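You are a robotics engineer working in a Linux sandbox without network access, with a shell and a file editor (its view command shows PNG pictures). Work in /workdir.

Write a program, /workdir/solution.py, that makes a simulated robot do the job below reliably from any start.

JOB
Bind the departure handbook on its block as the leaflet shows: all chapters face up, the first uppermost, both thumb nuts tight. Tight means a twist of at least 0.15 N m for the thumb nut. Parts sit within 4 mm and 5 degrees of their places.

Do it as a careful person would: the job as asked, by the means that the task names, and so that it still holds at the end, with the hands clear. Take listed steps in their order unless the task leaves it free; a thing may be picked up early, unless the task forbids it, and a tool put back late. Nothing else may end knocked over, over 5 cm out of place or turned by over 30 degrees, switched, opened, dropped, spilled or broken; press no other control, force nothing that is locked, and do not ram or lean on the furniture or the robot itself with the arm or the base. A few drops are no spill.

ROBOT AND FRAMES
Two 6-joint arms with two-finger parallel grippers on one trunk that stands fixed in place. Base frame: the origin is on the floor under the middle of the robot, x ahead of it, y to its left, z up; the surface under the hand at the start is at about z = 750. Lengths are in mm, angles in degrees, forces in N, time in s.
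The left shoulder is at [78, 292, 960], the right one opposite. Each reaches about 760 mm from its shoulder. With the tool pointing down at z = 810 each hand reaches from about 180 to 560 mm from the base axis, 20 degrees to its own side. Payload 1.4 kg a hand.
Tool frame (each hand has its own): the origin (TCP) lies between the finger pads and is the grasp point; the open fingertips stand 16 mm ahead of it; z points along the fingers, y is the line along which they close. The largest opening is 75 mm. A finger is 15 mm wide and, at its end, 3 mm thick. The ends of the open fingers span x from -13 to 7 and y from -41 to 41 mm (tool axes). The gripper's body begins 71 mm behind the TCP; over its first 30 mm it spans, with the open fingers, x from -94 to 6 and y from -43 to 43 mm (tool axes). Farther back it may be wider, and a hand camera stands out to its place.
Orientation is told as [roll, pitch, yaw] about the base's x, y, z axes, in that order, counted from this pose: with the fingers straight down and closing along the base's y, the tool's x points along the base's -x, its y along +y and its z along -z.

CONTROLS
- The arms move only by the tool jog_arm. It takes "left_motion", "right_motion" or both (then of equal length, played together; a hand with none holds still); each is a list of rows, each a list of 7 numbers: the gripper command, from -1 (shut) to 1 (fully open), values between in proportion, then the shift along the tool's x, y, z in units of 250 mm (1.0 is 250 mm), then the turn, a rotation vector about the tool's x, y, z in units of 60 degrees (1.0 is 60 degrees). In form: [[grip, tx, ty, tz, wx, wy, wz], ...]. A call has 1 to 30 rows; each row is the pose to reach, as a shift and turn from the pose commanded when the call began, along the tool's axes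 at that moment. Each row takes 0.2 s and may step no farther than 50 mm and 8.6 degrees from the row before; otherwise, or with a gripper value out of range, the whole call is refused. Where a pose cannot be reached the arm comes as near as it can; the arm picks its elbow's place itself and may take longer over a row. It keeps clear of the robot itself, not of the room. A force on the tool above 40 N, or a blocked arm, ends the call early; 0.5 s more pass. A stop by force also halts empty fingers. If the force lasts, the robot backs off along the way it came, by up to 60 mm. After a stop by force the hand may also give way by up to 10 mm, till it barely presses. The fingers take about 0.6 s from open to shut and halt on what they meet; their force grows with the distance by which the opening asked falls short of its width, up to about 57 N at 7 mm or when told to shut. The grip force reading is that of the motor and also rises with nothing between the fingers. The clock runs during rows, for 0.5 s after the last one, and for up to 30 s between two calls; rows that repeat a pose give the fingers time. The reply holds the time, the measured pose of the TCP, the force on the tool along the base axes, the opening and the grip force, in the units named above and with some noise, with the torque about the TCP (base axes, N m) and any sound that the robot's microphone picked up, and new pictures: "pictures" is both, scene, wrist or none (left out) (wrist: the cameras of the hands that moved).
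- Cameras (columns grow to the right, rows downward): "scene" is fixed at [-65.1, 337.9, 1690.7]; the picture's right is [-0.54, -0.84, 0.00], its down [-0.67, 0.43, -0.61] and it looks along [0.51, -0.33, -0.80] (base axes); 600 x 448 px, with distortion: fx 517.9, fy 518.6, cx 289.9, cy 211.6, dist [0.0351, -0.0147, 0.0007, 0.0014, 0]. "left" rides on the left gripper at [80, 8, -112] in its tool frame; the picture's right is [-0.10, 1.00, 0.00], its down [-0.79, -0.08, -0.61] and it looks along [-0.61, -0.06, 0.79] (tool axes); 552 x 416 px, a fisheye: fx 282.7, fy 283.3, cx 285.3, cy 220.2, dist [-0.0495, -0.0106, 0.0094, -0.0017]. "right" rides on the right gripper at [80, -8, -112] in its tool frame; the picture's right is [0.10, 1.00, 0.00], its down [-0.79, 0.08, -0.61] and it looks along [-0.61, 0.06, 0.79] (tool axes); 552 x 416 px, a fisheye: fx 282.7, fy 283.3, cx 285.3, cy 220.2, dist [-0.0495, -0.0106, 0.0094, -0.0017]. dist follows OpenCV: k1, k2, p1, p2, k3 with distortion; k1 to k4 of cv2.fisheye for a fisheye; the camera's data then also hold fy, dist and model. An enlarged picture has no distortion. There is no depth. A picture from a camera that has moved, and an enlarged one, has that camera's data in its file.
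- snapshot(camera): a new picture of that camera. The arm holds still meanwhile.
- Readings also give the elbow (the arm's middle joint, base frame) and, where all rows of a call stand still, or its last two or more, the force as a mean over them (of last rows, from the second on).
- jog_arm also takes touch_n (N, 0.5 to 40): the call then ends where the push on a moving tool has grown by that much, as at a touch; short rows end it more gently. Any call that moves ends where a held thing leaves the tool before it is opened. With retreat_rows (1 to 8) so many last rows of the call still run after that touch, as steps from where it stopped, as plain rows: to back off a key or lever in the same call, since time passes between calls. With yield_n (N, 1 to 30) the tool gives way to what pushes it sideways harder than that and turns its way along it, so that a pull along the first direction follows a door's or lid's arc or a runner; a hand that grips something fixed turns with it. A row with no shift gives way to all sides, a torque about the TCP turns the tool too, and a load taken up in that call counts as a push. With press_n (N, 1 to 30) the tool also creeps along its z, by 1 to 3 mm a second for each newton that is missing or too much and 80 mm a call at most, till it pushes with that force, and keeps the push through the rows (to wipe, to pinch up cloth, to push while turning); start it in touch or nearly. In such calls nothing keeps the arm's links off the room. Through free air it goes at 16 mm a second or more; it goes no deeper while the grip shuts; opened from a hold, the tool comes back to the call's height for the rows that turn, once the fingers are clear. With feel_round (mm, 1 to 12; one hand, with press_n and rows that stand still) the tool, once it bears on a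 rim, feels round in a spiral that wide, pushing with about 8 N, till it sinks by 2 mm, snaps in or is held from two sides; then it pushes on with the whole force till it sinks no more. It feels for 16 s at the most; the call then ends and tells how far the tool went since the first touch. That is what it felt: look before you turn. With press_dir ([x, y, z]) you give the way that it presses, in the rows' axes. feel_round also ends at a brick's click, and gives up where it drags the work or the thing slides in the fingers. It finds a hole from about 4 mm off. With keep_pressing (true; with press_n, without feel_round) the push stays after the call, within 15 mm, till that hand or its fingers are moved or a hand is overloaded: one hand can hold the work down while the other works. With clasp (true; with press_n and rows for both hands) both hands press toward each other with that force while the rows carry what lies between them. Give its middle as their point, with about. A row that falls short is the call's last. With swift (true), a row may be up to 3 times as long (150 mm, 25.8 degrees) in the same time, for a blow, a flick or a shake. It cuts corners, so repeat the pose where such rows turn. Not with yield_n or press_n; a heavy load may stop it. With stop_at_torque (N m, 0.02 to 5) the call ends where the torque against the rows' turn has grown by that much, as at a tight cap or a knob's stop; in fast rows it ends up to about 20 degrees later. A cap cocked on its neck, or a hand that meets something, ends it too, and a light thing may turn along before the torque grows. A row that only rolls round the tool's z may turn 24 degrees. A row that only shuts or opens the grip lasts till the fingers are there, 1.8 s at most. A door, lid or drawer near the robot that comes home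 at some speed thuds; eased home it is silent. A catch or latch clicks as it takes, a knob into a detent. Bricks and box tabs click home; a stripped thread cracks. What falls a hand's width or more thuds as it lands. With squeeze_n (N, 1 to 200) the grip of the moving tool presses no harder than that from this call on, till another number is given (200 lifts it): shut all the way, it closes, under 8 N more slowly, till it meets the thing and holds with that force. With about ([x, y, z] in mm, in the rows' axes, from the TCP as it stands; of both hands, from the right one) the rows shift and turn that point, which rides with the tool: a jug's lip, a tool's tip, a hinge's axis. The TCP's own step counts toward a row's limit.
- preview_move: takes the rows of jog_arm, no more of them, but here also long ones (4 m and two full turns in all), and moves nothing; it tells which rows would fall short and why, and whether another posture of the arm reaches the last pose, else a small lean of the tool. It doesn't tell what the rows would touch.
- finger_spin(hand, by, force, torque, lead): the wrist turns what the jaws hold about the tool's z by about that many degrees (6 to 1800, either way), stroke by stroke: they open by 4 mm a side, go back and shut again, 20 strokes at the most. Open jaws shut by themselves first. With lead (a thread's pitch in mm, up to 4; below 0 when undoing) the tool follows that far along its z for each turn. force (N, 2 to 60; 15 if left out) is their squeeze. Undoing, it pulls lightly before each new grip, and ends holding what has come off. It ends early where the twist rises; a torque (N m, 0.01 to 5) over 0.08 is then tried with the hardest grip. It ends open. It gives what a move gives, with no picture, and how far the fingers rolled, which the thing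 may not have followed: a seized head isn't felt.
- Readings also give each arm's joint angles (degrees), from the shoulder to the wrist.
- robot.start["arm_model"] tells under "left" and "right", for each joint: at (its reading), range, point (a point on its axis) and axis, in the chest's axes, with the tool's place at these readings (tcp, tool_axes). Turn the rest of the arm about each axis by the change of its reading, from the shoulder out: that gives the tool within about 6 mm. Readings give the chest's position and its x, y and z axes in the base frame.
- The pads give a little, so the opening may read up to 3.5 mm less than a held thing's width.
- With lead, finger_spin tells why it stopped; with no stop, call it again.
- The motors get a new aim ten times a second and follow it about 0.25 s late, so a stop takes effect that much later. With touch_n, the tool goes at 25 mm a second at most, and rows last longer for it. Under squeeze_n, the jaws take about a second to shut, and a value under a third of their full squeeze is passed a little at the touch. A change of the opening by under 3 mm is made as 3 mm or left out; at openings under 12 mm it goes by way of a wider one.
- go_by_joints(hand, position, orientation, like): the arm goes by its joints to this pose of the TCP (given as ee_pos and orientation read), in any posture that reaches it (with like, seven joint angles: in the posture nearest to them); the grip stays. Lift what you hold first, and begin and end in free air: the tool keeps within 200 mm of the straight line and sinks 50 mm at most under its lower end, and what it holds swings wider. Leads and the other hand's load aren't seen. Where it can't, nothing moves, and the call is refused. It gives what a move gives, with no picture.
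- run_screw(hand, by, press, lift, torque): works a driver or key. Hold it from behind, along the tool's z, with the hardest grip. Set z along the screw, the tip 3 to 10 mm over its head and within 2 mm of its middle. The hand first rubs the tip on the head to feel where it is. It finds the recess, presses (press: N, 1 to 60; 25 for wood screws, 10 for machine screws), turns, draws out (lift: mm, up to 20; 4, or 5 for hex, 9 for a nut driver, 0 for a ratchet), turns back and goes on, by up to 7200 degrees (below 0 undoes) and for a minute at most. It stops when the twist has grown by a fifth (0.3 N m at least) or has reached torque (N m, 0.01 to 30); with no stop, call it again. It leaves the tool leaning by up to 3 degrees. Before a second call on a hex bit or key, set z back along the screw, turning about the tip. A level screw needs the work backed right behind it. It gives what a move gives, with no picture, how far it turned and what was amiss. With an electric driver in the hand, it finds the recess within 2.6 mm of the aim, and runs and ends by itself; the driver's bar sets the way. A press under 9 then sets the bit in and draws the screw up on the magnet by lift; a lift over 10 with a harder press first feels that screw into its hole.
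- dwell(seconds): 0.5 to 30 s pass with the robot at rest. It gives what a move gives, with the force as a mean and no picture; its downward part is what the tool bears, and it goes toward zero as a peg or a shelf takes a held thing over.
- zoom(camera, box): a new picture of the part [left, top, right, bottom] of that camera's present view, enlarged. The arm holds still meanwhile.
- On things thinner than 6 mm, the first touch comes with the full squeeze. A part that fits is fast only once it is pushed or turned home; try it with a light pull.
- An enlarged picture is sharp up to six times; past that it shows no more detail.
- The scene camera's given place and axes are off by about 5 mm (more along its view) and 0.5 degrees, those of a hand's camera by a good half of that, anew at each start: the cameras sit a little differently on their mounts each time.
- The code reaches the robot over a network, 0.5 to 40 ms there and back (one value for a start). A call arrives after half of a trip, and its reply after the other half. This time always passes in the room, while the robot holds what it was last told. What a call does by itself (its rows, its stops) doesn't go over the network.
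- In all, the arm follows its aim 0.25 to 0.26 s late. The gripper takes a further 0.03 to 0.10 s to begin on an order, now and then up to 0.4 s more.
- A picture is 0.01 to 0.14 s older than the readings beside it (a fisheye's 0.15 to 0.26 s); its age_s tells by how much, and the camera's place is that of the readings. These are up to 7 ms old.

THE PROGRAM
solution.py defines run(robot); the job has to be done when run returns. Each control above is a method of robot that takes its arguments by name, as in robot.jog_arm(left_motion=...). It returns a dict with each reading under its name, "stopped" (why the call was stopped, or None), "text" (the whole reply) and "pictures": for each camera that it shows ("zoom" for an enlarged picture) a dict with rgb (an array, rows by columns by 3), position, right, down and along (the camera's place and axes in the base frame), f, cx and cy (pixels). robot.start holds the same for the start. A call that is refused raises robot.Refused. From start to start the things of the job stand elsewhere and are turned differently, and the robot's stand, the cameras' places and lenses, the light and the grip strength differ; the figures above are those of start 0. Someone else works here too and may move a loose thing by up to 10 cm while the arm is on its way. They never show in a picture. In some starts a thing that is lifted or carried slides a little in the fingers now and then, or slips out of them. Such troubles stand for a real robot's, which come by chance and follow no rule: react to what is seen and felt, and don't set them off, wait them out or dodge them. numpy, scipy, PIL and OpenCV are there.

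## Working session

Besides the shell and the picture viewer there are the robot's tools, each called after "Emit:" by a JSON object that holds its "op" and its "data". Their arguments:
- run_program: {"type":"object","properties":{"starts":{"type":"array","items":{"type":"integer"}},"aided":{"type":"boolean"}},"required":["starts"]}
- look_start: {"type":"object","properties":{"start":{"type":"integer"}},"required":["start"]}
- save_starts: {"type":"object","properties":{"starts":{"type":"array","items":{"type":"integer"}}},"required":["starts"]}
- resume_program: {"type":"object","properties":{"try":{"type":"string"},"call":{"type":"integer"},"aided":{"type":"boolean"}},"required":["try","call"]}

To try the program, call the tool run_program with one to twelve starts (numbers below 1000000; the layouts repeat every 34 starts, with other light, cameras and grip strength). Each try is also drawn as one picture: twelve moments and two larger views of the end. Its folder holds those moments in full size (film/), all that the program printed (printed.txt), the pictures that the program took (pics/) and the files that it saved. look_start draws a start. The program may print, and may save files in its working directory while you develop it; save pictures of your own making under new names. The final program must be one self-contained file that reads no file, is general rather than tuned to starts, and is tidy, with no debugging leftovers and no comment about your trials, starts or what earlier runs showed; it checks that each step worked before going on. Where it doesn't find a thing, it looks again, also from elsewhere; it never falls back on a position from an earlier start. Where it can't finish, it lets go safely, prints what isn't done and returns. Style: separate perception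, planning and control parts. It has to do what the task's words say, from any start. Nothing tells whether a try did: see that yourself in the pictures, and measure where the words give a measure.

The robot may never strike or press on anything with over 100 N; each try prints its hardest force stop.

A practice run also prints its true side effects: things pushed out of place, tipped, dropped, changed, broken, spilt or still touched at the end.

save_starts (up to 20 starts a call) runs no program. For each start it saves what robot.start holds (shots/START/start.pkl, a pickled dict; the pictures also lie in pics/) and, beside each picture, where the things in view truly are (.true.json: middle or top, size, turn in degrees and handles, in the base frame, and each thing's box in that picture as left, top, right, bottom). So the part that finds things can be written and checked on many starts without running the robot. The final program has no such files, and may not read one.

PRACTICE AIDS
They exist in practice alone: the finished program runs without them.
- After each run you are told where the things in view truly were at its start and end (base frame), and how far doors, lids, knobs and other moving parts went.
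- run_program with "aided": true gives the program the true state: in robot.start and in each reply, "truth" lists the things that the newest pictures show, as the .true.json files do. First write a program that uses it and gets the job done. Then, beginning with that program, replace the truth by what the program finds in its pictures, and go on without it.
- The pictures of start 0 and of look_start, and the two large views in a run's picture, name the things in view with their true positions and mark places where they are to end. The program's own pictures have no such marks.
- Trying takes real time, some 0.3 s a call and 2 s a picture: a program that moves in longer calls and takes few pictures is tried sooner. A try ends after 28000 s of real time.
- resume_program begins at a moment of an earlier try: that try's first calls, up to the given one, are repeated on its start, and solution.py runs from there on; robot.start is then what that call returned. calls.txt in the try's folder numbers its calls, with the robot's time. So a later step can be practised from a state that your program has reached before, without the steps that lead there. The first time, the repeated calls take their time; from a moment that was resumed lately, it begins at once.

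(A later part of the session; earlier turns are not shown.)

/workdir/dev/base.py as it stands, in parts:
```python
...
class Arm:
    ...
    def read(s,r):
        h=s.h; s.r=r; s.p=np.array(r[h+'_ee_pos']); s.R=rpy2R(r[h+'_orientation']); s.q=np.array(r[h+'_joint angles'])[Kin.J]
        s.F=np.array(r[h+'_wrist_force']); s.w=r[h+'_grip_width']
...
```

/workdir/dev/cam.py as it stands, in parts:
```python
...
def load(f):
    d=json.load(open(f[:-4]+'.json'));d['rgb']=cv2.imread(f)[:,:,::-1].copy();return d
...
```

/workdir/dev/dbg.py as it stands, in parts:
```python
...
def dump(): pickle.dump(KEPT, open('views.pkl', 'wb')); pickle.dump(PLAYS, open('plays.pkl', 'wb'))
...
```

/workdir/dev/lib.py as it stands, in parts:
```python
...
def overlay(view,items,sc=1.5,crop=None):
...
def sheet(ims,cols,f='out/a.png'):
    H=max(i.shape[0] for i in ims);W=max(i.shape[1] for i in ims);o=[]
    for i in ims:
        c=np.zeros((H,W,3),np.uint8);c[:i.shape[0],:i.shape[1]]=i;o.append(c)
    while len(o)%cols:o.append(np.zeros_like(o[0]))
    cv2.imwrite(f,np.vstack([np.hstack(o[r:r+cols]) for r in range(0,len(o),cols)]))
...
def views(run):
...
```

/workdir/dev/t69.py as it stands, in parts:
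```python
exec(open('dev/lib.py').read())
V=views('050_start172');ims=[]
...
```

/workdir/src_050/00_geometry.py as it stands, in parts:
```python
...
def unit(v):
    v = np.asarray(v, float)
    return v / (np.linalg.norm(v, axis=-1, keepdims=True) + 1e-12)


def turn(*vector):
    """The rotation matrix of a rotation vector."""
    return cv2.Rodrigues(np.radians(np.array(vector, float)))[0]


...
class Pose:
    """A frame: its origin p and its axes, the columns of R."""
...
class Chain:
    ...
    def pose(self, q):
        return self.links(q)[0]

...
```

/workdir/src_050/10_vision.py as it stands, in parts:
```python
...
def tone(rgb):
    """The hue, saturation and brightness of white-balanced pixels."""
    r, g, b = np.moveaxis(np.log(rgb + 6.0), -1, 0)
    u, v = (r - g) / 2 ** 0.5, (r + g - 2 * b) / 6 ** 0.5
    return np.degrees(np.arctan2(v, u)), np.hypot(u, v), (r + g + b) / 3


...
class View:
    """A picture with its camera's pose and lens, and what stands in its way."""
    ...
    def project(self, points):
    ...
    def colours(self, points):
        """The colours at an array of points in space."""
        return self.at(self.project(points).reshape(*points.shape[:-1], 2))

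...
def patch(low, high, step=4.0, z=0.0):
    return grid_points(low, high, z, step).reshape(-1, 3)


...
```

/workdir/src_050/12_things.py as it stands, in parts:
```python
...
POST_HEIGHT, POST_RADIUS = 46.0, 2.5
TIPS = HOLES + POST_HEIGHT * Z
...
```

```bash
cd /workdir; head -30 runs/052_start172/log.txt | cut -c1-220; sed -n 89,127p runs/050_start210/log.txt | cut -c1-110;  sed -n 154,200p runs/050_start210/log.txt | cut -c1-110
```

```text
arrive cover [401.6 214.1 841.7] [0.2 -0.4 -4.3] 0.99
arrive cover [401. 213.8 841.6] [0.1 0. -4.4] 0.99
arrive cover [401.3 214.1 842.4] [0.1 -0.1 -4.3] 0.99
arrive cover [401.2 214. 842.4] [-0. -0. -4.3] 0.99
===== screw on the near thumb nut 488.5 610
board [449.2 436.1 755.4] [0. -0.1 -12.9] 0.96
spots [(array([384., 324., 761.]), 0.9), (array([546., 452., 761.]), 0.31), (array([544., 342., 761.]), 0.3), (array([558., 220., 761.]), 0.2)]
loose [383.59 324.35 755.2 ] 0.38 [np.float32(-0.024267793)] 1.0
spots [(array([384., 320., 755.]), 0.91), (array([364., 344., 755.]), -0.04), (array([404., 344., 755.]), -0.06), (array([404., 310., 755.]), -0.13)]
nut [384.05 320.06 754.45] 3.39 0.9 yaw 89.5 lean 0.25 bore [np.float32(-0.1133883)] (np.float64(32.1), 91, 0, np.float64(63.5), 0, np.float64(1.0))
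shut 23.3 [0.6 -1.1 -1.7] [0.2 -0. 0.1]
arrive cover [401.4 214.2 841.7] [-0.1 0.1 -4.3] 0.99
arrive cover [401.3 214.2 841.6] [0. 0. -4.3] 0.99
held [0.81 0.05 11.22] 0.63 [np.float32(-0.20185101)] 0.96
align cover [401.2 215.9 841.2] [0.1 0.1 -4. ] 0.99
off [0.59 -1.4 5.3 ] miss 1.81
trim [0.5 1.5 -1.8 0.1 -0.1 0.6] [0. 0.28 0. 0. 0.38 1.33] [0.17 0.23 -0.01 0.03 0.57 1.27]
align cover [400.9 215. 841.5] [0.2 0.1 -4.2] 0.99
off [0.99 0.54 3.44] miss 0.47
down cover [399.7 215. 841.3] [-0.1 0.2 -4. ] 0.99
DOWN [0. 0. 0.] [0.48 0.08 -6.89] [-7.4 -0.5 3.2]
stroke 214 0 23.5 [4.75 -2.13 11.72] 1.44 [-0.2 -0.15 0.15] 668 []
stroke cover [402.2 215.5 842.1] [0.2 -0.1 -3.6] 0.96
shut 24.0 [0.6 0. 0. ] [-0.2 0.5 -0.5]
stroke 215 0 23.8 [4.46 0.59 8.66] 1.05 [-0.16 -0.25 0.08] 689 []
stroke cover [402.6 215.8 843.2] [0.2 -0.4 -3.5] 0.97
trim [0.3 -0.1 -1.6 0.2 -0. -0.4] [0. 0.33 0. -0.3 0. -0.48] [-0.13 0.5 -0. -0.54 -0.2 -0.63]
shut 23.5 [0. -0.4 0.3] [-0.2 0.4 0.1]
stroke 215 0 23.5 [4.17 -0.26 8.41] 1.27 [-0.16 -0.11 0.1 ] 715 []
stroke cover [402.5 216.1 842.2] [0.2 -0.2 -3.6] 0.96
miss [-0.4 0. -0.5 0.2]
down 178.2 [-0.3 -0. -0.4] [-8. 4.3 0.4] 0.99 bias [-19.6 2.7 9.2] [1.6 -1.6 -0.8]
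align 179.8 [0.6 0.5 4.9] [-7.3 3.3 0.3] 0.98 bias [-19.4 2.6 10. ] [1.6 -1.8 -0.8]
miss [-0.4 -0.5 -0.5 -0.4]
down 182.2 [-0.4 -0. -0.4] [-7.9 4.6 0.4] 0.99 bias [-19.7 2.7 9.3] [1.6 -1.6 -0.7]
align 183.8 [0.6 0.5 5.3] [-7.2 3.5 0.3] 0.99 bias [-19.5 2.5 9.9] [1.6 -1.9 -0.8]
miss [0.2 0.1 0.1 0.2]
down 186.2 [-0.5 -0. -0.6] [-7.8 4.7 0.4] 0.99 bias [-19.7 2.8 9.3] [1.6 -1.5 -0.7]
align 187.8 [0.4 0.4 4.2] [-7.3 3.9 0.3] 0.98 bias [-19.6 2.9 10. ] [1.6 -1.8 -0.8]
miss [-1.2 0.1 -1.4 0.2]
down 190.2 [-0.6 0. -0.7] [-7.6 5.2 0.4] 1.0 bias [-19.6 3.1 9.2] [1.5 -1.6 -0.7]
align 191.8 [0.4 0.5 4.5] [-7.1 4.2 0.3] 0.97 bias [-19.5 2.7 10.2] [1.6 -1.8 -0.8]
miss [-0.6 0.8 -0.8 0.9]
down 194.2 [-0.7 0. -0.9] [-7.5 5.6 0.3] 0.99 bias [-19.8 2.9 9.3] [1.6 -1.7 -0.7]
align 195.8 [0.6 0.7 6.5] [-6.8 4.2 0.3] 1.0 bias [-19.3 2.6 10.3] [1.7 -1.9 -0.8]
miss [-0.6 0.3 -0.8 0.3]
down 198.2 [-0.7 0. -0.9] [-7.5 5.8 0.3] 0.99 bias [-19.5 2.6 9.2] [1.6 -1.6 -0.7]
align 199.8 [0.4 0.6 5.6] [-6.8 4.6 0.3] 0.99 bias [-19.5 2.4 10. ] [1.7 -1.8 -0.8]
miss [-0.6 -0.3 -0.9 -0.4]
down 202.2 [-0.8 -0. -1.1] [-7.5 6. 0.3] 0.99 bias [-19.3 2.4 9.1] [1.6 -1.6 -0.8]
align 203.8 [0.6 0.7 6.4] [-6.7 4.6 0.2] 0.99 bias [-19.5 2.7 10.7] [1.7 -2.1 -0.8]
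miss [0.1 0.3 -0.2 0.3]
down 206.2 [-0.8 -0. -1.2] [-7.4 6.1 0.3] 0.99 bias [-19.6 3. 9.4] [1.6 -1.7 -0.7]
align 207.8 [0.1 0.5 3.7] [-7. 5.2 0.3] 0.97 bias [-19.5 2.9 10. ] [1.7 -1.8 -0.8]
miss [-1.4 0.2 -1.8 0.2]
trim [1.6 0. 1.2 -1.6 -5.2 -0.2] [0. -0. 0. -2.22 0.2 -3.88] [-0.1 0.04 -0.02 -2.42 0.25 -2.75]
align 209.9 [2.6 0.5 9.1] [-7.5 1.1 0.1] 1.0 bias [-18.9 2.1 10. ] [1.5 -1.9 -0.9]
miss [0.3 -0.1 0.3 -0. ]
down 212.4 [1.9 0.2 5.2] [-7.7 1.7 0.2] 1.0 bias [-19.4 2.4 9.2] [1.2 -1.5 -0.8]
align 214.6 [2. 0.1 5.2] [-7.8 1.7 0.2] 1.0 bias [-19.5 2.5 9.3] [1.4 -1.6 -0.8]
miss [0.8 0.4 0.8 0.5]
down 217.0 [1.9 0.2 5.4] [-7.6 2.1 0.2] 1.0 bias [-19.7 2.3 8.7] [1.3 -1.5 -0.8]
align 219.2 [1.9 0.2 5.4] [-7.6 2.1 0.2] 1.0 bias [-19.7 2.6 9.7] [1.3 -1.6 -0.8]
miss [0.8 -0.2 0.7 -0.1]
down 221.6 [1.8 0.3 5.5] [-7.4 2.3 0.2] 1.0 bias [-19.9 2.5 9.1] [1.2 -1.4 -0.8]
align 223.8 [1.9 0.2 5.4] [-7.5 2.3 0.2] 1.0 bias [-19.8 2.7 9.2] [1.4 -1.6 -0.8]
miss [0.7 -0.7 0.7 -0.7]
down 226.2 [1.8 0.3 5.6] [-7.3 2.5 0.2] 1.0 bias [-19.7 2.7 8.9] [1.3 -1.5 -0.8]
TROUBLE the insurance chapter does not go onto the posts
align 261.9 [2. 0.6 7.9] [-8.1 -0.6 0. ] 0.98 bias [-19.9 2.7 9.6] [1.6 -1.6 -0.7]
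miss [-0.2 0. -0.2 0.1]
down 264.3 [-0.1 0.5 2. ] [-8.1 1.7 0.2] 0.96 bias [-19.9 3. 9.2] [1.3 -1.5 -0.6]
align 265.9 [0.4 0.7 4.8] [-7.9 1.3 0.1] 0.99 bias [-19.6 2.5 10. ] [1.5 -1.8 -0.6]
miss [-0.7 1. -0.7 1.1]
trim [0.7 -1. 0.2 -0.6 -1.3 -0.1] [-0.1 0. 0. -0.38 0. -1.01] [0.17 0.06 0.06 -0.56 0.09 -0.72]
align 268.1 [-2.6 3.5 5. ] [-8.2 0.3 0.6] 1.0 bias [-18.3 0.5 9.9] [1.5 -1.8 -1. ]
miss [-3.8 3.4 -3.8 4.2]
trim [3.8 -3.8 -0. -0.3 -0.3 -0.6] [-0.52 0. 0. 0. 0. -0.27] [-0.19 -0.02 -0. 0.12 0.06 -0.54]
align 270.3 [-1.5 2.4 4. ] [-8.5 -0. 0.5] 0.99 bias [-17.8 0. 9.5] [1.4 -1.8 -1.1]
miss [-2.5 2.5 -2.5 3.1]
trim [2.6 -2.8 1. 0. 0. -0.5] [-0.38 0. 0. 0. 0. 0.2 ] [-0.53 -0.05 -0.02 0.08 -0.14 0.19]
align 272.5 [2.4 -1. 4.2] [-8.4 0.1 0. ] 0.99 bias [-18.1 0.2 9.9] [1.5 -1.7 -1. ]
miss [1.3 -0.6 1.3 -0.6]
trim [-1.2 0.7 0.8 -0.1 -0.1 -0. ] [0. 0. 0. 0. -0.26 0.38] [0.11 0.11 -0.01 -0.18 -0.42 0.21]
align 274.7 [0.8 -0.5 4.7] [-8.3 0.2 0.3] 0.96 bias [-18.9 1. 9.8] [1.6 -1.8 -0.8]
miss [-0.3 -0.4 -0.3 0. ]
down 277.1 [-0.9 -0.7 -1.1] [-8.8 1.4 0.5] 0.98 bias [-18.7 1.5 9.3] [1.4 -1.5 -0.9]
align 278.7 [-0.1 -0.3 3.3] [-8.4 0.6 0.5] 0.98 bias [-19.5 2.1 10.1] [1.5 -1.8 -0.9]
miss [-1.1 -0.8 -1.1 -0.3]
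down 281.1 [-0.9 -0.7 -1.2] [-8.9 1.5 0.5] 0.98 bias [-19.6 2.5 9.2] [1.5 -1.6 -0.8]
ease 282.9 [-1. -0.7 -1.7] [-9.2 0.6 0.6] 0.98 bias [-19.7 3.1 8.6] [1.2 -1.8 -0.9]
align 284.4 [-0.2 -0.4 1.8] [-9. -0.3 0.5] 0.96 bias [-19.4 2.6 10.1] [1.5 -1.8 -0.7]
miss [-0.9 -1.5 -0.9 -0.8]
trim [1.3 1.3 3.3 0.5 0.3 -0.5] [0. 0. -0.38 0.25 0. 1.14] [-0.01 -0.04 -0.09 -0.19 0.08 1.13]
align 286.6 [0.7 0.5 6.2] [-8.1 0.2 0.4] 1.0 bias [-19.4 2.2 9.9] [1.5 -1.7 -0.8]
miss [-0.7 -0.9 -0.7 -0.3]
down 289.0 [-0.2 -0.1 0.8] [-8.2 2.5 0.4] 0.98 bias [-19.6 2.5 9.2] [1.4 -1.8 -0.7]
align 290.6 [0.6 0.4 5.4] [-7.7 1.6 0.3] 1.0 bias [-19.4 2.3 10.1] [1.5 -1.8 -0.8]
miss [0.1 -0.2 0.1 0.1]
down 293.0 [-0.2 -0.1 -0.2] [-7.9 3.8 0.3] 0.99 bias [-19.2 1.8 9.1] [1.4 -1.7 -0.8]
align 294.6 [0.4 0.2 3.3] [-7.6 3.1 0.2] 0.97 bias [-18.9 1.5 10. ] [1.6 -1.9 -0.8]
miss [-1.2 -0.1 -1.3 -0. ]
down 297.0 [-0.4 -0.2 -0.6] [-7.8 4.4 0.3] 0.98 bias [-19. 2. 9.3] [1.6 -1.7 -0.8]
align 298.6 [0.5 0.3 4.3] [-7.3 3.4 0.2] 0.97 bias [-19.1 2.1 10.2] [1.6 -1.9 -0.9]
miss [-0.5 0.7 -0.7 0.7]
down 301.0 [-0.5 -0.1 -0.8] [-7.7 4.8 0.3] 0.99 bias [-19.4 2.6 9.5] [1.6 -1.7 -0.7]
align 302.6 [0.1 0.2 2.9] [-7.3 4.1 0.2] 0.97 bias [-19.1 1.7 10.4] [1.6 -1.9 -0.9]
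miss [-0.6 0. -0.8 -0. ]
down 305.0 [-0.6 -0.1 -0.9] [-7.6 5.2 0.2] 0.98 bias [-19.6 2.7 9.3] [1.5 -1.7 -0.8]
align 306.6 [0.6 0.5 5.9] [-6.9 3.9 0.2] 1.0 bias [-19.6 2.8 10.4] [1.6 -1.9 -0.7]
miss [-0.6 -0.5 -0.8 -0.5]
down 309.0 [-0.7 -0.1 -1.2] [-7.5 5.6 0.2] 0.99 bias [-19.5 2.5 9.2] [1.6 -1.7 -0.7]
align 310.6 [0.2 0.4 4. ] [-6.9 4.6 0.2] 0.98 bias [-19.4 2.4 10.1] [1.7 -1.9 -0.8]
miss [-0. 0.2 -0.3 0. ]
down 313.0 [-0.9 -0.1 -1.4] [-7.3 6. 0.2] 0.99 bias [-19.2 2.6 9.4] [1.5 -1.5 -0.8]
ease 314.8 [0.7 -0.2 -1.1] [-9.2 0.2 0.4] 0.96 bias [-19.9 3.1 8.5] [1.3 -1.9 -0.8]
```

```bash
cd /workdir; grep -v '#DBG' src/34_stack.py | sed -n 1,250p
```

```text
class Guide:
    """Steers a held thing by the other hand's camera, to which the readings are tied by a bias."""

    def __init__(self, arm):
        self.arm, self.grasp = arm, Pose()
        self.shift, self.rotation, self.tied = np.zeros(3), np.zeros(3), False

    def tool_for(self, thing):
        tool = thing @ self.grasp
        return Pose(tool.p + self.shift, self.arm.slant @ turn(*self.rotation) @ tool.R)

    def expected(self):
        reading = self.arm.reading
        return Pose(reading.p - self.shift, turn(*-self.rotation) @ reading.R) @ self.grasp.inv

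    def saw(self, thing):
        """Learns from where the thing is seen; a big surprise means that it slid in the fingers."""
        surprise = thing.inv @ self.expected()
        if self.tied and (np.hypot(*surprise.p[:2]) > 25 or abs(surprise.yaw) > 8):
            self.grasp = Pose(surprise.p * (1, 1, 0), turn(0, 0, surprise.yaw)) @ self.grasp
        self.shift, self.rotation = (thing @ self.grasp).way_to(self.arm.reading)
        self.tied = True


def locate(eye, lookouts, find, name):
    """Looks for a thing that stands level, from one place after another.

    find(view) gives its pose, how well that is borne out, and whatever else is to be returned.
    """
    eye.arm.opening = Arm.WIDEST
    for target, height, pitch in lookouts:
        eye.arm.move(plan_view(eye, target, height * Z, turn(0, -pitch, 0) @ TOOL_DOWN))
        pose, support, *more = find(eye.look() if eye.calibrated else eye.calibrate())
        if support > 0.55:
            return eye.arm.level(pose), *more
    raise Trouble(f"the {name} is not found")


class Stacker:
    """Threads the sheets onto the posts: the right hand carries, the left hand's camera guides."""

    BOOK_LOOKOUTS = [((x, y, 800), 300, 5)
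                     for x, y in ((300, 270), (330, 120), (380, 340), (240, 190))]
    SORTER_LOOKOUTS = [((x, y, 900), 220, 10) for x, y in ((270, -250), (300, -130), (300, -400))]
    AIMS = np.c_[[(0.3, 0.0), (0.3, 0.6), (-0.4, 0.0), (1.0, 0.0), (0.3, -0.7)], np.zeros(5)]

    def __init__(self, watcher, eye):
        self.watcher, self.eye, self.arm = watcher, eye, eye.arm
        self.guide = Guide(self.arm)
        self.book = self.sorter = None
        self.stances = {}     # how the waiting sheets stand in the sorter
        self.tops = [None]    # the sheets that may lie uppermost on the book

    def survey(self):
        for arm in (self.watcher.arm, self.arm):
            if arm.pose.p[2] < 990:
                arm.move(Pose([*arm.pose.p[:2], 1000], turn(0, -10, 0) @ TOOL_DOWN))
        self.find_sorter(SHEETS)
        self.watch_book()

    def find_sorter(self, sheets):
        find = partial(find_sorter, sheets=sheets, near=(460, -250))
        self.sorter, self.stances = locate(self.eye, self.SORTER_LOOKOUTS, find, "sorter")

    def watch_book(self):
        """Finds the book and brings the left hand's camera over its posts."""
        eye, arm = self.watcher, self.watcher.arm
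        find = partial(find_book, tops=self.tops, near=(460, 170))
        book = locate(eye, self.BOOK_LOOKOUTS, find, "book")[0]
        arm.move(plan_station(eye, book))
        arm.relax()
        book, support = find_book(eye.look(), self.tops, book.p, (40, 40))
        if support < 0.5:
            raise Trouble("the book is not where it was seen")
        self.book = arm.level(book)

    def sees_posts(self):
        if not self.book:
            return False
        book, score = find_posts(self.watcher.close_up(self.book @ TIPS, 16), self.book)
        if score > 0.55:
            self.book = book
        return score > 0.55

    def see_standing(self, sheet):
        """Measures the sorter anew. Returns how the waiting sheets stand in it."""
        stances = self.stances
        for aside in (-8, -70, 50):
            lookout = plan_slot_view(self.eye, self.sorter, stances[sheet], aside)
            self.arm.move(lookout, step=35, swing=7)
            view = self.eye.look()
            sorter, support = track_sorter(view, stances, self.sorter)
            sorter = sorter if support > 0.5 else self.sorter
            stance, own_support = find_stance(view, sheet, sorter, stances)
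            if own_support > 0.45:
                self.sorter = self.arm.level(sorter)
                return {**stances, sheet: stance}
        self.sorter = None
        raise Trouble(f"the {sheet.name} is not seen in the sorter")

    def take_sheet(self, sheet):
        arm, waiting = self.arm, SHEETS[SHEETS.index(sheet):]
        if not self.sorter:
            self.find_sorter(waiting)
        self.stances = {other: self.stances[other] for other in waiting}
        grasp = plan_sheet_grasp(arm, sheet, self.book, self.sorter, self.stances)
        self.guide.grasp = grasp
        arm.opening = 20
        stances = self.see_standing(sheet)
        above = self.sorter @ stances[sheet] @ grasp.shifted(-52 * Y)
        arm.move(above)
        arm.settle(above, tries=2)
        sorter, support = fit_edges(self.eye.look(), sorter_model(stances), self.sorter,
                                    (16, 10, 6, 3), (3, 4, 3, 0.5, 0.7, 1))
        if support < 0.2:
            raise Trouble(f"the {sheet.name} is not where it was seen")
        hold = sorter @ stances[sheet] @ grasp
        arm.move(hold, step=12)
        arm.trim(hold, np.zeros(3), (3, 1.5, 3, 1, 1.5, 1), 3)
        arm.set_opening(0)
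        if not 1.5 < arm.width < 5:
            arm.set_opening(20)
            raise Trouble(f"the fingers missed the {sheet.name}")
        arm.load = (SHEET_WEIGHT, grasp.inv.p)
        arm.move((sorter @ self.stances[sheet] @ grasp).shifted(180 * Z), step=16)

    def see_held(self, sheet):
        """The middle between the held sheet's holes, on its lower face, relative to the tips."""
        seen, support = find_face(self.watcher.look(), sheet, self.guide.expected())
        if support < 0.6:
            raise Trouble(f"the {sheet.name} is not seen in the hand")
        self.guide.saw(seen)
        holes = (self.book.inv @ seen @ Pose([0, 62, -sheet.thickness / 2])).shifted(-TIPS.mean(0))
        return holes

    def tool_over_posts(self, sheet, height, shift=(0, 0, 0)):
        """The tool's pose for a sheet over the posts, steep enough to leave the wrist room."""
        for pitch in np.arange(8, 16, 0.5):
            pose = sheet_over_posts(self.book, sheet, height, pitch)
            tool = self.guide.tool_for(pose.shifted(shift))
            if (self.arm.solve(tool, SIDEWAYS)[0] - self.arm.chain.low)[WRIST] > 5.5:
                break
        return tool

    def carry_to_posts(self, sheet):
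        stages = ((150, -130), (90, -45), (38 if self.guide.tied else 55, -24))
        way = [self.tool_over_posts(sheet, height, y * Y) for height, y in stages]
        self.arm.move(*way, step=15, swing=4)
        self.see_held(sheet)
        if not self.sees_posts():
            raise Trouble("the posts are not where they were seen")

    def dip(self, sheet, change):
        """Dips an aligned sheet, and eases it on if it binds. Returns its height over the tips."""
        arm = self.arm
        arm.follow(np.linspace(arm.q, arm.q - change, 8)[1:], learn=False)
        height = self.see_held(sheet).p[2]
        if -3 <= height < -1.2:
            arm.move(self.tool_over_posts(sheet, -10), step=4, learn=False)
            height = self.see_held(sheet).p[2]
        return height

    def thread(self, sheet):
        """Aligns the holes over the tips and dips the sheet by the wrist till it sinks on."""
        arm, point = self.arm, self.guide.grasp.inv @ HOLES.mean(0)
        rate = arm.jacobian(point)[:3, WRIST]
        slope, wrist = rate / rate[2] * (1, 1, 0), np.eye(6)[WRIST] / rate[2]
        aims = itertools.cycle(self.AIMS)
        aim = next(aims)
        arm.move(self.tool_over_posts(sheet, 18), self.tool_over_posts(sheet, 6, aim + 7.5 * slope),
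                 step=6, swing=2)
        for attempt in range(24):
            holes = self.see_held(sheet)
            landing = holes @ (HOLES * X) - HOLES * X - (holes.p[2] + 1.5) * slope - aim
            miss = np.linalg.norm(landing[:, :2], axis=1).max()
            goal = self.tool_over_posts(sheet, 5, aim + 6.5 * slope)
            if miss > 10:
                arm.move(goal.shifted(3 * Z), step=5, swing=2)
            elif not 1.5 - 0.2 * attempt < holes.p[2] < 10 or miss > 1.0 + 0.03 * attempt:
                arm.trim(goal, point, (0.45, 0.45, 2, 2, 1.2, 0.5), 1)
            else:
                height = self.dip(sheet, (holes.p[2] + 13) * wrist)
                if height < -3:
                    return height
                arm.nudge((5 - height) * wrist)
                aim = next(aims)
        raise Trouble(f"the {sheet.name} does not go onto the posts")

    def release(self):
        arm = self.arm
        arm.set_opening(16)
        arm.move(*way_out(arm.pose, self.book), step=8, swing=3)
        arm.move(plan_rise(arm), step=35)

    def put_on(self, sheet):
        if not self.arm.holding:
            self.take_sheet(sheet)
        self.tops = [self.tops[0], sheet]
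        self.carry_to_posts(sheet)
        height = min(release_height(sheet), self.thread(sheet) - 1)
        self.arm.move(self.tool_over_posts(sheet, height), step=4, learn=False)
        self.release()

    def lies_in_place(self, sheet):
        view = self.watcher.look()
        if self.sees_posts():
            place = self.book @ place_of(sheet)
            seen, support = fit_edges(view, face_model(sheet), place, (8, 5, 3, 3),
                                      (4, 4, 1.5, 0.5, 0.5, 2))
            if support > 0.55 and seen.sits_at(place):
                self.tops = [sheet]
        return self.tops == [sheet]

    def recover(self):
        """Lifts the right hand clear and makes sure of the book's place."""
        if not self.arm.holding:
            self.arm.set_opening(20)
        self.arm.move(plan_rise(self.arm), step=12)
        self.watcher.look()
        if self.book and not self.sees_posts():
            self.watch_book()

    def finish(self):
        """Parks the right hand; a sheet that it still holds is laid on the book first."""
        if self.arm.holding:
            self.arm.move(*(self.tool_over_posts(FRONT, z, -20 * Y) for z in (30, -8)), step=8)
            self.release()
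        self.arm.opening = Arm.WIDEST
        self.arm.move(plan_rise(self.arm), plan_rest(self.arm), step=35, swing=7)
```

```bash
cd /workdir; grep -n "^posts\|=====\|^lies" runs/050_start210/log.txt | cut -c1-120 | head -44; sed -n 200,222p runs/050_start210/log.txt | cut -c1-110; grep -n "def find_posts" -B32 -A45 src/12_things.py | grep -v DBG | cut -d- -f2- | cut -c1-120
```

```text
1:===== find the sorter and the book 1.5 1
8:posts [-0.1 0.4 0.4] [0. 0. -0.1] 1.15
9:===== put on the daily life chapter 5.7 22
15:posts [-0. 0. 0.4] [0. 0. 0.] 1.14
22:posts [-0.3 -0.6 -1.2] [-0. -0. 0.5] 0.86
23:lies [-1.5 0.9 0.4] [-0.5 0.2 -0.7] 0.73
24:===== put on the enrolment chapter 61.7 87
31:posts [-0.3 -0.1 0.4] [0. 0. -0.5] 0.8
47:posts [-0.3 -0.1 -1.2] [0. 0. -0.4] 0.97
48:lies [-1.2 -1. 0.7] [-0.2 0.1 -0.2] 0.96
49:===== put on the insurance chapter 112.3 169
54:posts [-0.8 0.1 -3.1] [0. 0. -1.4] 0.99
128:posts [0.1 0.2 0.4] [0. 0. -0.1] 1.0
129:posts [0.1 0. 0. ] [0. 0. 0.] 0.99
130:lies [0. 0. 0.] [0. 0. 0.] 0.0
132:posts [0. -0. 0.] [-0. -0. 0.1] 0.97
204:posts [1.3 0.6 3.6] [-0. -0. 1.2] 1.07
205:lies [-1. -1. -0.3] [-0.2 0.2 -0.3] 0.99
206:===== put on the bank chapter 328.6 634
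211:posts [0.1 0.1 1.2] [-0. -0. 0.3] 1.11
218:posts [-0.1 -0.2 -0.8] [0. 0. 0.] 1.06
219:lies [-1.4 -1.1 -0.4] [-0. 0.2 -0.7] 0.9
220:===== put on the housing chapter 371.6 703
225:posts [-0. 0. 0.4] [0. 0. 0.] 1.12
235:posts [0.1 -0.1 0. ] [-0. -0. 0.2] 1.4
236:lies [-1.4 -1.1 -0.9] [0. -0. -0.6] 0.98
237:===== put on the flight chapter 412.3 766
242:posts [-0.1 0.1 0.4] [0. 0. -0.1] 1.5
249:posts [0.1 -0.2 -0.8] [0. 0. 0.] 1.4
250:lies [-1.8 -0.2 0.3] [-0.3 0.1 -0.8] 0.97
251:===== put on the visa chapter 452.3 831
256:posts [-0. 0. 0.4] [0. 0. 0.] 1.55
266:posts [-0. 0. 0.4] [0. 0. 0.] 1.54
267:lies [-1.6 -0.1 -1.2] [-0.2 0.2 -0.8] 0.96
268:===== put on the front cover 496.2 903
273:posts [-0.1 0. 0. ] [0. 0. 0.] 1.65
280:posts [-0.2 -0.1 -2. ] [0. 0. -0.3] 1.11
281:lies [-1.7 -0.5 0.7] [-0. 0. -0.6] 0.7
282:===== take the right hand away 536.7 976
283:===== put on the clamping strip 17.6 980
290:posts [1.5 0.7 -29.5] [-0. -0. 0.5] 1.19 [0.05 0.23 0.01]
304:===== screw on the near thumb nut 575.8 1037
406:===== screw on the far thumb nut 816.6 1670
551:===== tighten the thumb nuts 1133.2 2425
ease 314.8 [0.7 -0.2 -1.1] [-9.2 0.2 0.4] 0.96 bias [-19.9 3.1 8.5] [1.3 -1.9 -0.8]
align 316.4 [1. 0.2 2.3] [-9. -0.8 0.4] 0.99 bias [-18.9 2.1 12. ] [1.8 -2.4 -0.8]
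miss [-0.5 -0.3 -0.5 0.3]
down 318.8 [-0.6 -0.5 -5.2] [-9.8 0.6 0.6] 0.98 bias [-19.2 2.6 9.5] [1.5 -1.6 -0.8]
posts [1.3 0.6 3.6] [-0. -0. 1.2] 1.07
lies [-1. -1. -0.3] [-0.2 0.2 -0.3] 0.99
===== put on the bank chapter 328.6 634
sorter [495.1 -353.4 906.7] [0.9 -0. -2.3] 0.88 [-0.6 0.4 0.1] [0.1 0. 0. ] 0.88
rpre [-1.9 1.7 2.7] [-0.3 -0.2 0.3] 0.83
shut 3.4 [-1. -0.2 -0.2]
hover 354.1 [0.3 -19.5 43.7] [-7.6 -0.4 0.6] 0.98 bias [-20. -1.7 9.1] [1.4 -1.9 -1.4]
posts [0.1 0.1 1.2] [-0. -0. 0.3] 1.11
align 357.3 [-1.2 1.1 7.5] [-8.2 -0. 0.3] 1.0 bias [-19.4 -2. 10. ] [1.7 -2. -1.4]
miss [-2.5 0.4 -2.5 0.8]
trim [2.3 -0.7 -2.4 0.2 0. -0.3] [0. 0. -0. 0.32 0.49 -0.32] [-0. -0.02 -0. 0.23 0.34 -0.26]
align 359.5 [0.4 0.6 7. ] [-8.3 -0.3 0.1] 1.0 bias [-19.4 -2. 9.4] [1.5 -1.8 -1.4]
miss [-0.9 0.1 -0.9 0.2]
down 361.9 [-1.1 -1.3 -8.5] [-9.8 2.8 -0. ] 0.96 bias [-19.3 -1.8 9.7] [1.7 -1.8 -1.3]
posts [-0.1 -0.2 -0.8] [0. 0. 0.] 1.06
lies [-1.4 -1.1 -0.4] [-0. 0.2 -0.7] 0.9
===== put on the housing chapter 371.6 703
sorter [495.8 -353.2 905.7] [0.4 0.2 -2.5] 0.83 [0.4 -0.2 0.1] [0.1 -0. -0. ] 0.96
rpre [-1.5 -1. 2.2] [-0.1 -0.4 -0. ] 0.82


def find_face(view, sheet, guess):
    """A sheet that is held face up, near a guessed pose or, failing that, farther around it."""
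    model, pattern, spread = face_model(sheet), face_pattern(sheet), (10, 10, 10, 4, 4, 3)
    found = fit_edges(view, model, guess, (12, 7, 4, 3), spread)
    for extent, yaws, levels in ((30, range(-12, 13, 3), range(-18, 19, 9)),
                                 (80, range(-30, 31, 3), range(-50, 31, 10))):
        if found[1] > 0.8:
            break
        places = [search_plane(view, pattern, guess.shifted(level * Z), (extent, extent), yaws)[0]
                  for level in levels]
        places.sort(key=lambda place: -place[1])
        found = best_of([found] + [fit_edges(view, model, place, (18, 12, 7, 4, 3), spread)
                                   for place, _ in places[:3]])
    return found


def find_tip(view, frame, tip, extent=4.0):
    """Where the tip of a post is that is expected near a point of a level frame."""
    shifts = patch((-extent, -extent), (extent, extent), 0.15)
    away = unit((tip - frame.inv @ view.pose.p) * (1, 1, 0))
    normals = np.array([turn(0, 0, a) @ away for a in [*range(-90, 91, 10)] + [-90, 90] * 7])
    axis = tip - np.outer(np.r_[[1] * 19, np.repeat(np.arange(2.0, 9), 2)], Z)
    inside, outside = (view.colours(frame @ (shifts[:, None] + axis + radius * normals))
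                       for radius in (POST_RADIUS - 0.3, POST_RADIUS + 0.45))
    change = np.linalg.norm(inside - outside, axis=2)
    greyer = tone(outside)[1] - tone(inside)[1]
    score = (change / (change + 25) + greyer).mean(1)
    return tip + shifts[score.argmax()], score.max()


244:def find_posts(view, book, by_span=True):
    """The book's pose by the two tips, seen close up; their span may give the distance."""
    tips, scores = zip(*(find_tip(view, book, tip) for tip in TIPS))
    span, middle = tips[1] - tips[0], np.mean(tips, 0)
    farther = np.ptp(TIPS[:, 0]) / np.linalg.norm(span) - 1
    if by_span:
        middle += farther * (middle - book.inv @ view.pose.p)
    seen = Pose(middle, turn_onto(X, span)) @ Pose(-TIPS.mean(0))
    return book @ seen, min(scores) * (abs(farther) < 0.035)


# The outline of a finger as its camera sees it, from its inner face (tool axes).
FINGER = np.array([[-41.7, 1.7, -25], [-7.1, 0, 14.3], [5.9, 0, 14.3], [5.9, 2.7, 14.3],
                   [5.8, 7.5, -12.3], [5.6, 19.2, -40]])


def find_fingers(view, tool, width):
    edges = Edges()
    for side in (-1, 1):
        corners = (FINGER + Y * width / 2) * [1, side, 1]
        inwards = [side * Y, side * Y, -Z, -side * Y, -side * Y]
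        for a, b, inward in zip(corners, corners[1:], inwards):
            edges.line(a, b, inward, "black", 2.0 if inward[1] else 0.8)
    return fit_edges(view, lambda eye: edges, tool, (16, 10, 6, 4), (3, 3, 3, 0.3, 0.3, 0.3))


def white_balance(view):
    """The gains that make the table's top grey."""
    points = patch((220, -500), (620, 560), 10, TABLE)
    rgb = view.at(view.project(points[view.sees(points)]))
    plain = rgb[(np.ptp(rgb, axis=1) < 0.3 * rgb.max(1)) & (rgb.mean(1) > 80)]
    return plain.mean() / np.median(plain, axis=0) if len(plain) > 50 else np.ones(3)


class Camera:
    """A hand's camera, with its colour cast and its true place on the gripper."""

    def __init__(self, robot, arm):
        self.robot, self.arm = robot, arm
        self.mount, self.balance, self.calibrated = Pose(), np.ones(3), False
        self.picture = robot.start["pictures"][arm.hand]
        self.place = arm.pose.inv @ self._view(self.picture).pose
        self.last = self._view(self.picture)

    def _view(self, picture):
        correction = self.arm.pose @ self.mount @ self.arm.reading.inv
```

```bash
cd /workdir; cat > dev/t71.py <<'E'
exec(open('dev/lib.py').read())
V=views('050_start210');ims=[]
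I=[i for i,v in enumerate(V) if v.model is None and 'book' in v.n]
print(I)
for i in I[3:11]:
    v=V[i];im=overlay(v,[],1.5)
    for p in v.project(v.n['book']@TIPS):
        cv2.circle(im,tuple(((p+.5)*1.5).astype(int).tolist()),2,(0,0,255),-1)
    cv2.putText(im,str(i),(5,20),0,0.7,(255,255,255),2)
    ims.append(im)
sheet(ims,2)
E
python3 dev/t71.py
```

```text
[3, 7, 12, 16, 24, 28, 71, 73, 75, 116, 120, 125, 129, 135, 139, 144, 148, 154, 158, 163, 168]
```

View /workdir/out/a.png

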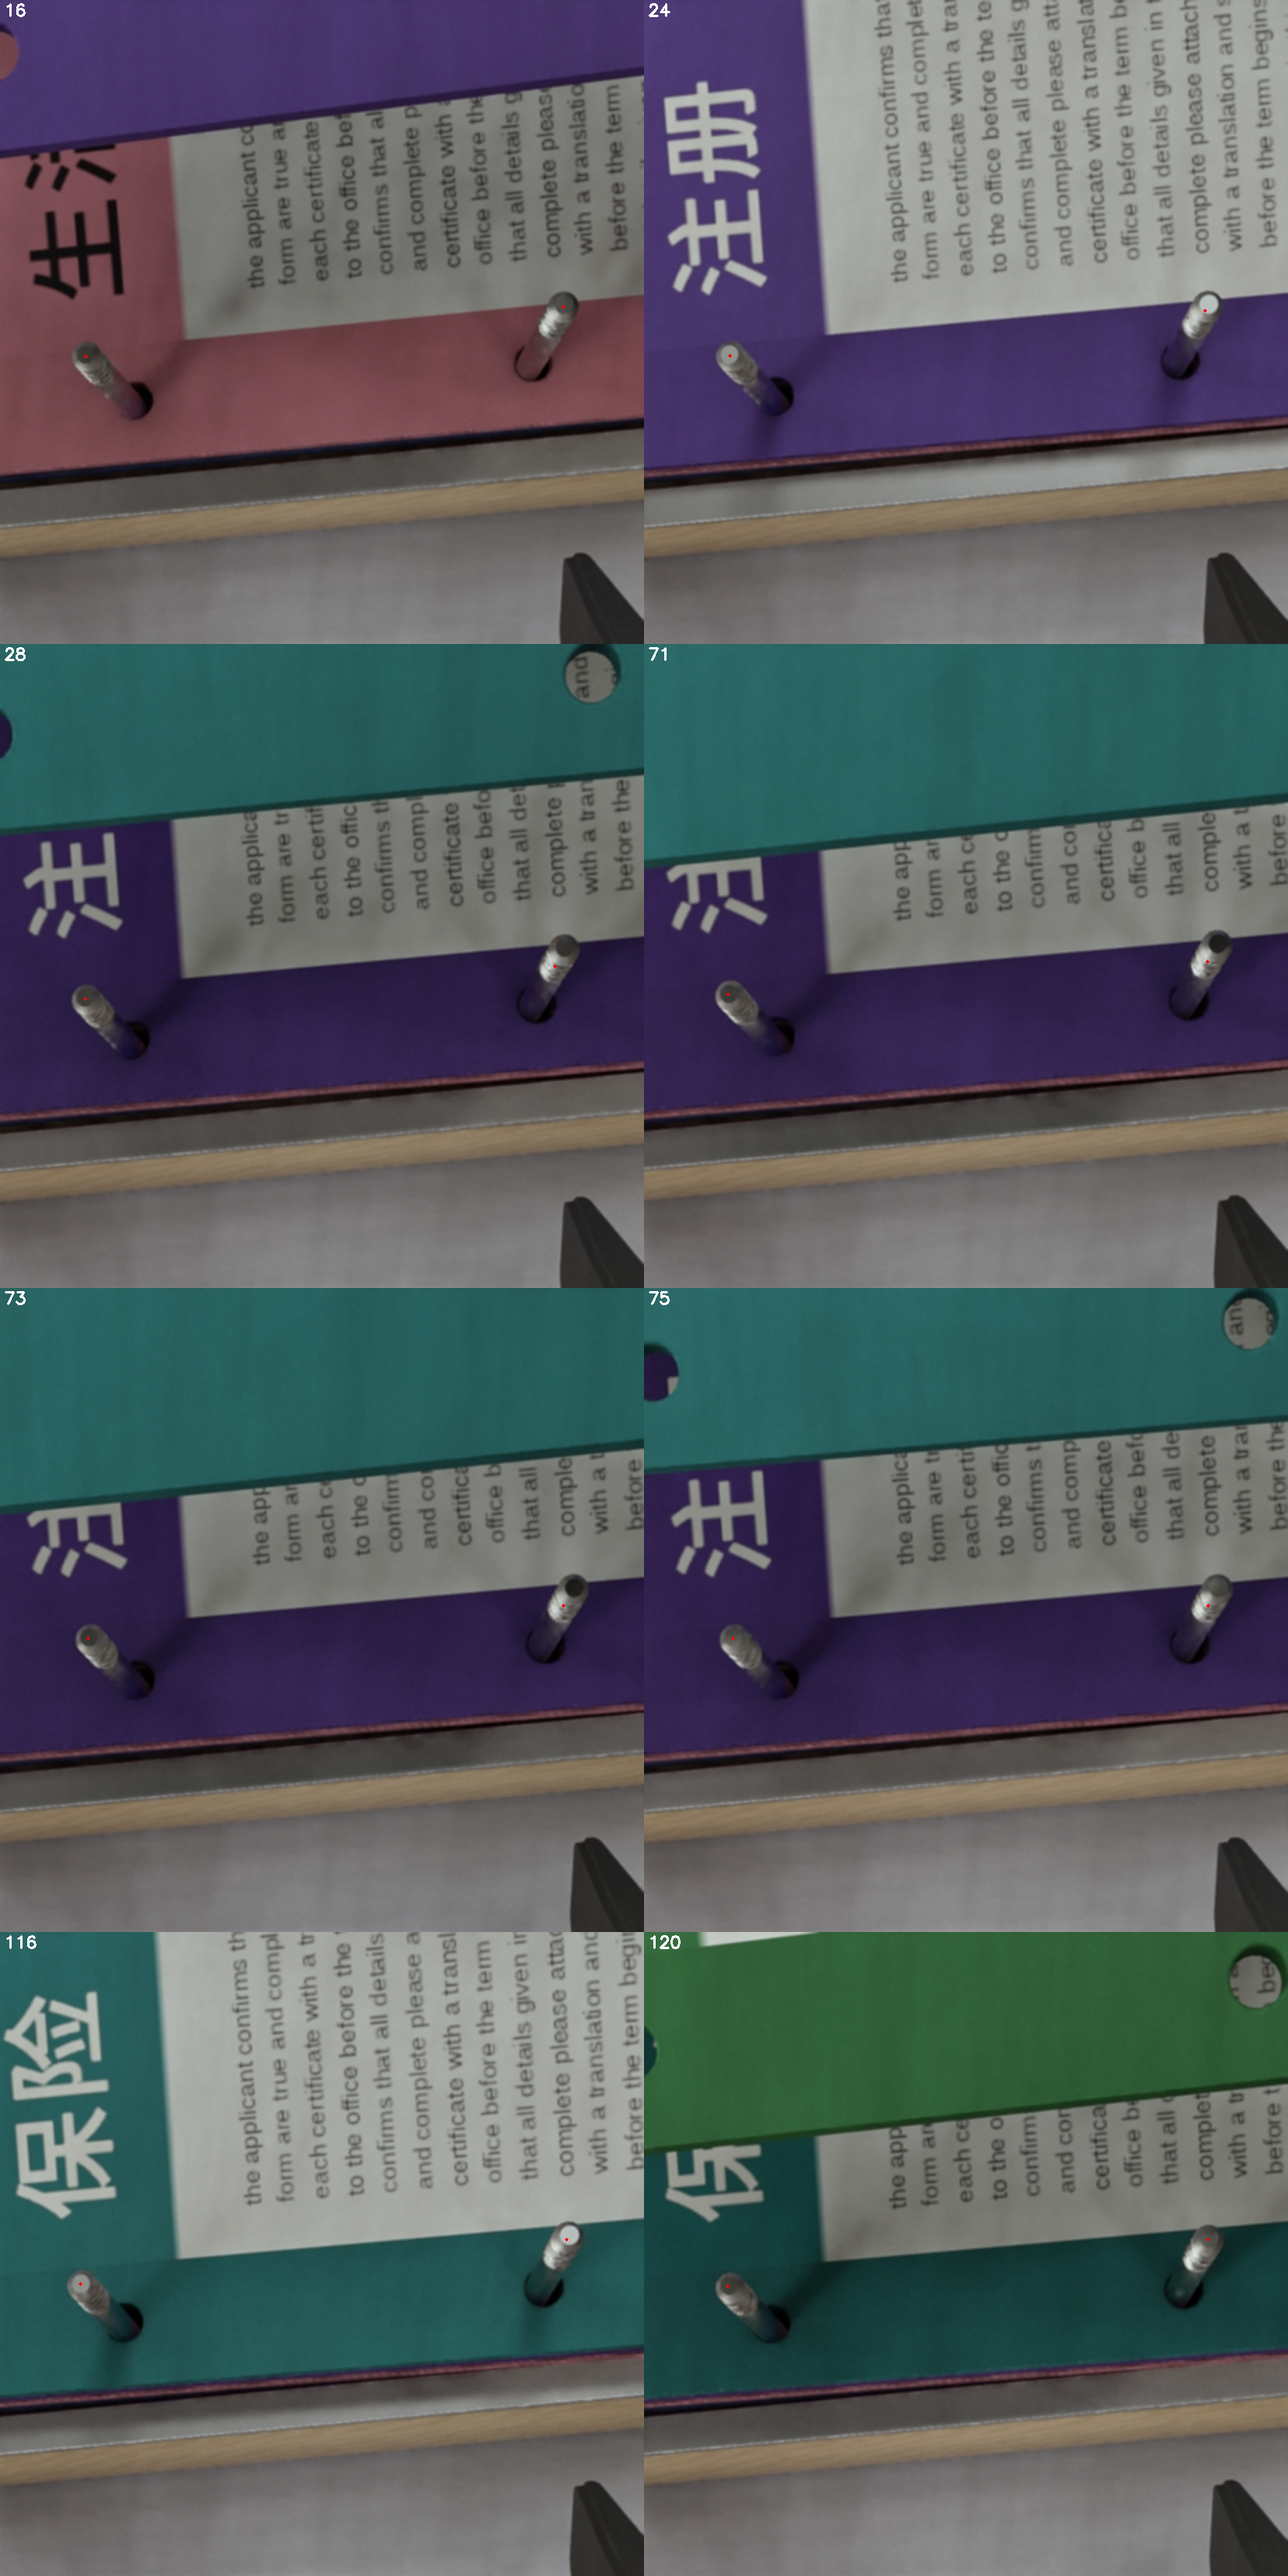

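```bash
cd /workdir; cat > dev/t72.py <<'E'
exec(open('dev/lib.py').read())
import os
out={}
for f in sorted(glob.glob('runs/04[0-9]_*/views.pkl')+glob.glob('runs/050_*/views.pkl')):
    try: D=pickle.load(open(f,'rb'))
    except Exception as e: print(f,e);continue
    S=[d for d in D if d['model'] is None and 'book' in d['notes'] and d['rgb'].shape[0]>10]
    if len(S)>8: out[f.split('/')[1]]=S
    del D
pickle.dump(out,open('out/posts.pkl','wb'));print(len(out),sum(map(len,out.values())))
E
time python3 dev/t72.py; ls -la out/posts.pkl; grep -n "def tone" -A10 src/10_vision.py; grep -n "def colours" -A6 src/10_vision.py; nproc; free -g | head -2; df -h . | tail -1
```

```text
60 1127
-rw-r--r-- 1 agent agent 1031743649 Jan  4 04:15 out/posts.pkl
14:def tone(rgb):
15-    """The hue, saturation and brightness of white-balanced pixels."""
16-    r, g, b = np.moveaxis(np.log(rgb + 6.0), -1, 0)
17-    u, v = (r - g) / 2 ** 0.5, (r + g - 2 * b) / 6 ** 0.5
18-    return np.degrees(np.arctan2(v, u)), np.hypot(u, v), (r + g + b) / 3
19-
20-
21-def likeness(rgb, colour):
22-    """How well pixels match a named colour, from 0 to 1."""
23-    hue, saturation, brightness = tone(rgb)
24-    if colour == "black":
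109:    def colours(self, points):
110-        """The colours at an array of points in space."""
111-        return self.at(self.project(points).reshape(*points.shape[:-1], 2))
112-
113-    def share(self, points, colour):
114-        """How much of the visible ones of these points has the colour."""
115-        points = points[self.sees(points)]
2
               total        used        free      shared  buff/cache   available
Mem:               3           0           1           0           1           3
/dev/vda        252G   15G   67G  19% /
real	0m4.677s
user	0m0.997s
sys	0m3.514s
```

```bash
cd /workdir; cat > dev/t73.py <<'E'
exec(open('dev/lib.py').read())
P=pickle.load(open('out/posts.pkl','rb'))
def mk(d):
    v=View.__new__(View);v.rgb=d['rgb'].astype(np.float32);v.pose=Pose(d['p'],d['R']);v.focal=d['focal'];v.centre=d['centre'];v.model=d['model'];v.dist=d['dist'];v.solids=[];return v
old=find_tip
def new(view, frame, tip, extent=4.0):
    shifts = patch((-extent, -extent), (extent, extent), 0.15)
    away = unit((tip - frame.inv @ view.pose.p) * (1, 1, 0))
    normals = np.array([turn(0, 0, a) @ away for a in [*range(-90, 91, 10)] + [-90, 90] * 7])
    axis = tip - np.outer(np.r_[[1] * 19, np.repeat(np.arange(2.0, 9), 2)], Z)
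    inside, outside, beside = (view.colours(frame @ (shifts[:, None] + axis + way))
                       for way in ((POST_RADIUS - 0.3)*normals, (POST_RADIUS + 0.45)*normals, (POST_RADIUS + 0.45)*normals+np.where(normals[:,:1]>0,5,-5)*X))
    change, uneven = (np.linalg.norm(outside - other, axis=2) for other in (inside, beside))
    greyer = np.minimum(tone(outside)[1] - tone(inside)[1], G)
    score = (change / (change + 25) - W*uneven / (uneven + 25) + greyer).mean(1)
    return tip + shifts[score.argmax()], score.max()
R=[]
VAR=[(0,9),(0,0.15),(1,9),(1,0.15)]
for name,S in P.items():
    S=[d for d in S if d['tag']!='arrive']
    B=[Pose(*d['notes']['book']) for d in S]
    T=np.array([b@TIPS for b in B[-8:-1]]);k=np.linalg.norm(T-np.median(T,0),axis=2).sum(1).argmin();ref=B[-8+k]
    for i,d in enumerate(S):
        if np.linalg.norm(d['p']-S[-2]['p'])>8: continue
        v=mk(d);row=[]
        for W,G in VAR:
            (a,sa),(b,sb)=(new(v,ref,t) for t in TIPS)
            row.append([*(a-TIPS[0])[:2],*(b-TIPS[1])[:2],sa,sb])
        R.append((name,i,np.array(row)))
pickle.dump(R,open('out/t73.pkl','wb'))
A=np.array([r[2] for r in R])
for k,var in enumerate(VAR):
    d=np.linalg.norm(A[:,k,:2]-A[:,k,2:4],axis=1)
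    print(var,'n',len(d),'pct',np.percentile(d,[50,90,99,100]),'>0.6',(d>.6).sum(),'>1',(d>1).sum(),'mean',A[:,k,:4].mean(0),'score',np.percentile(A[:,k,4:].min(1),[0,1,50]))
    print('   ',[(R[i][0],R[i][1],round(d[i],1)) for i in np.argsort(-d)[:6]])
E
time python3 dev/t73.py
```

```text
(0, 9) n 1061 pct [0.21 0.47 0.96 1.2 ] >0.6 69 >1 9 mean [0.14 0.22 0.08 0.15] score [0.73 0.78 1.15]
    [('046_start133', 4, np.float64(1.2)), ('050_start188', 4, np.float64(1.2)), ('050_start188', 7, np.float64(1.1)), ('050_start210', 2, np.float64(1.1)), ('050_start222', 4, np.float64(1.1)), ('040_start117', 4, np.float64(1.1))]
(0, 0.15) n 1061 pct [0.45 0.85 1.09 3.49] >0.6 381 >1 31 mean [ 0.27  0.41 -0.06  0.31] score [0.67 0.72 0.87]
    [('040_start62', 13, np.float64(3.5)), ('050_start210', 14, np.float64(3.3)), ('050_start237', 16, np.float64(1.2)), ('049_start181', 12, np.float64(1.2)), ('046_start101', 12, np.float64(1.2)), ('050_start210', 2, np.float64(1.1))]
(1, 9) n 1061 pct [0.15 0.34 0.61 0.76] >0.6 13 >1 0 mean [0.08 0.1  0.13 0.09] score [0.38 0.45 0.89]
    [('040_start103', 0, np.float64(0.8)), ('040_start103', 1, np.float64(0.8)), ('040_start129', 7, np.float64(0.7)), ('050_start210', 2, np.float64(0.7)), ('046_start133', 5, np.float64(0.6)), ('049_start180', 5, np.float64(0.6))]
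(1, 0.15) n 1061 pct [0.21 0.42 0.63 0.81] >0.6 21 >1 0 mean [0.09 0.08 0.14 0.07] score [0.3  0.38 0.54]
    [('040_start62', 8, np.float64(0.8)), ('049_start171', 1, np.float64(0.8)), ('046_start104', 6, np.float64(0.8)), ('046_start157', 1, np.float64(0.7)), ('050_start135', 4, np.float64(0.7)), ('049_start170', 0, np.float64(0.7))]
real	3m30.506s
user	3m10.016s
sys	0m18.461s
```

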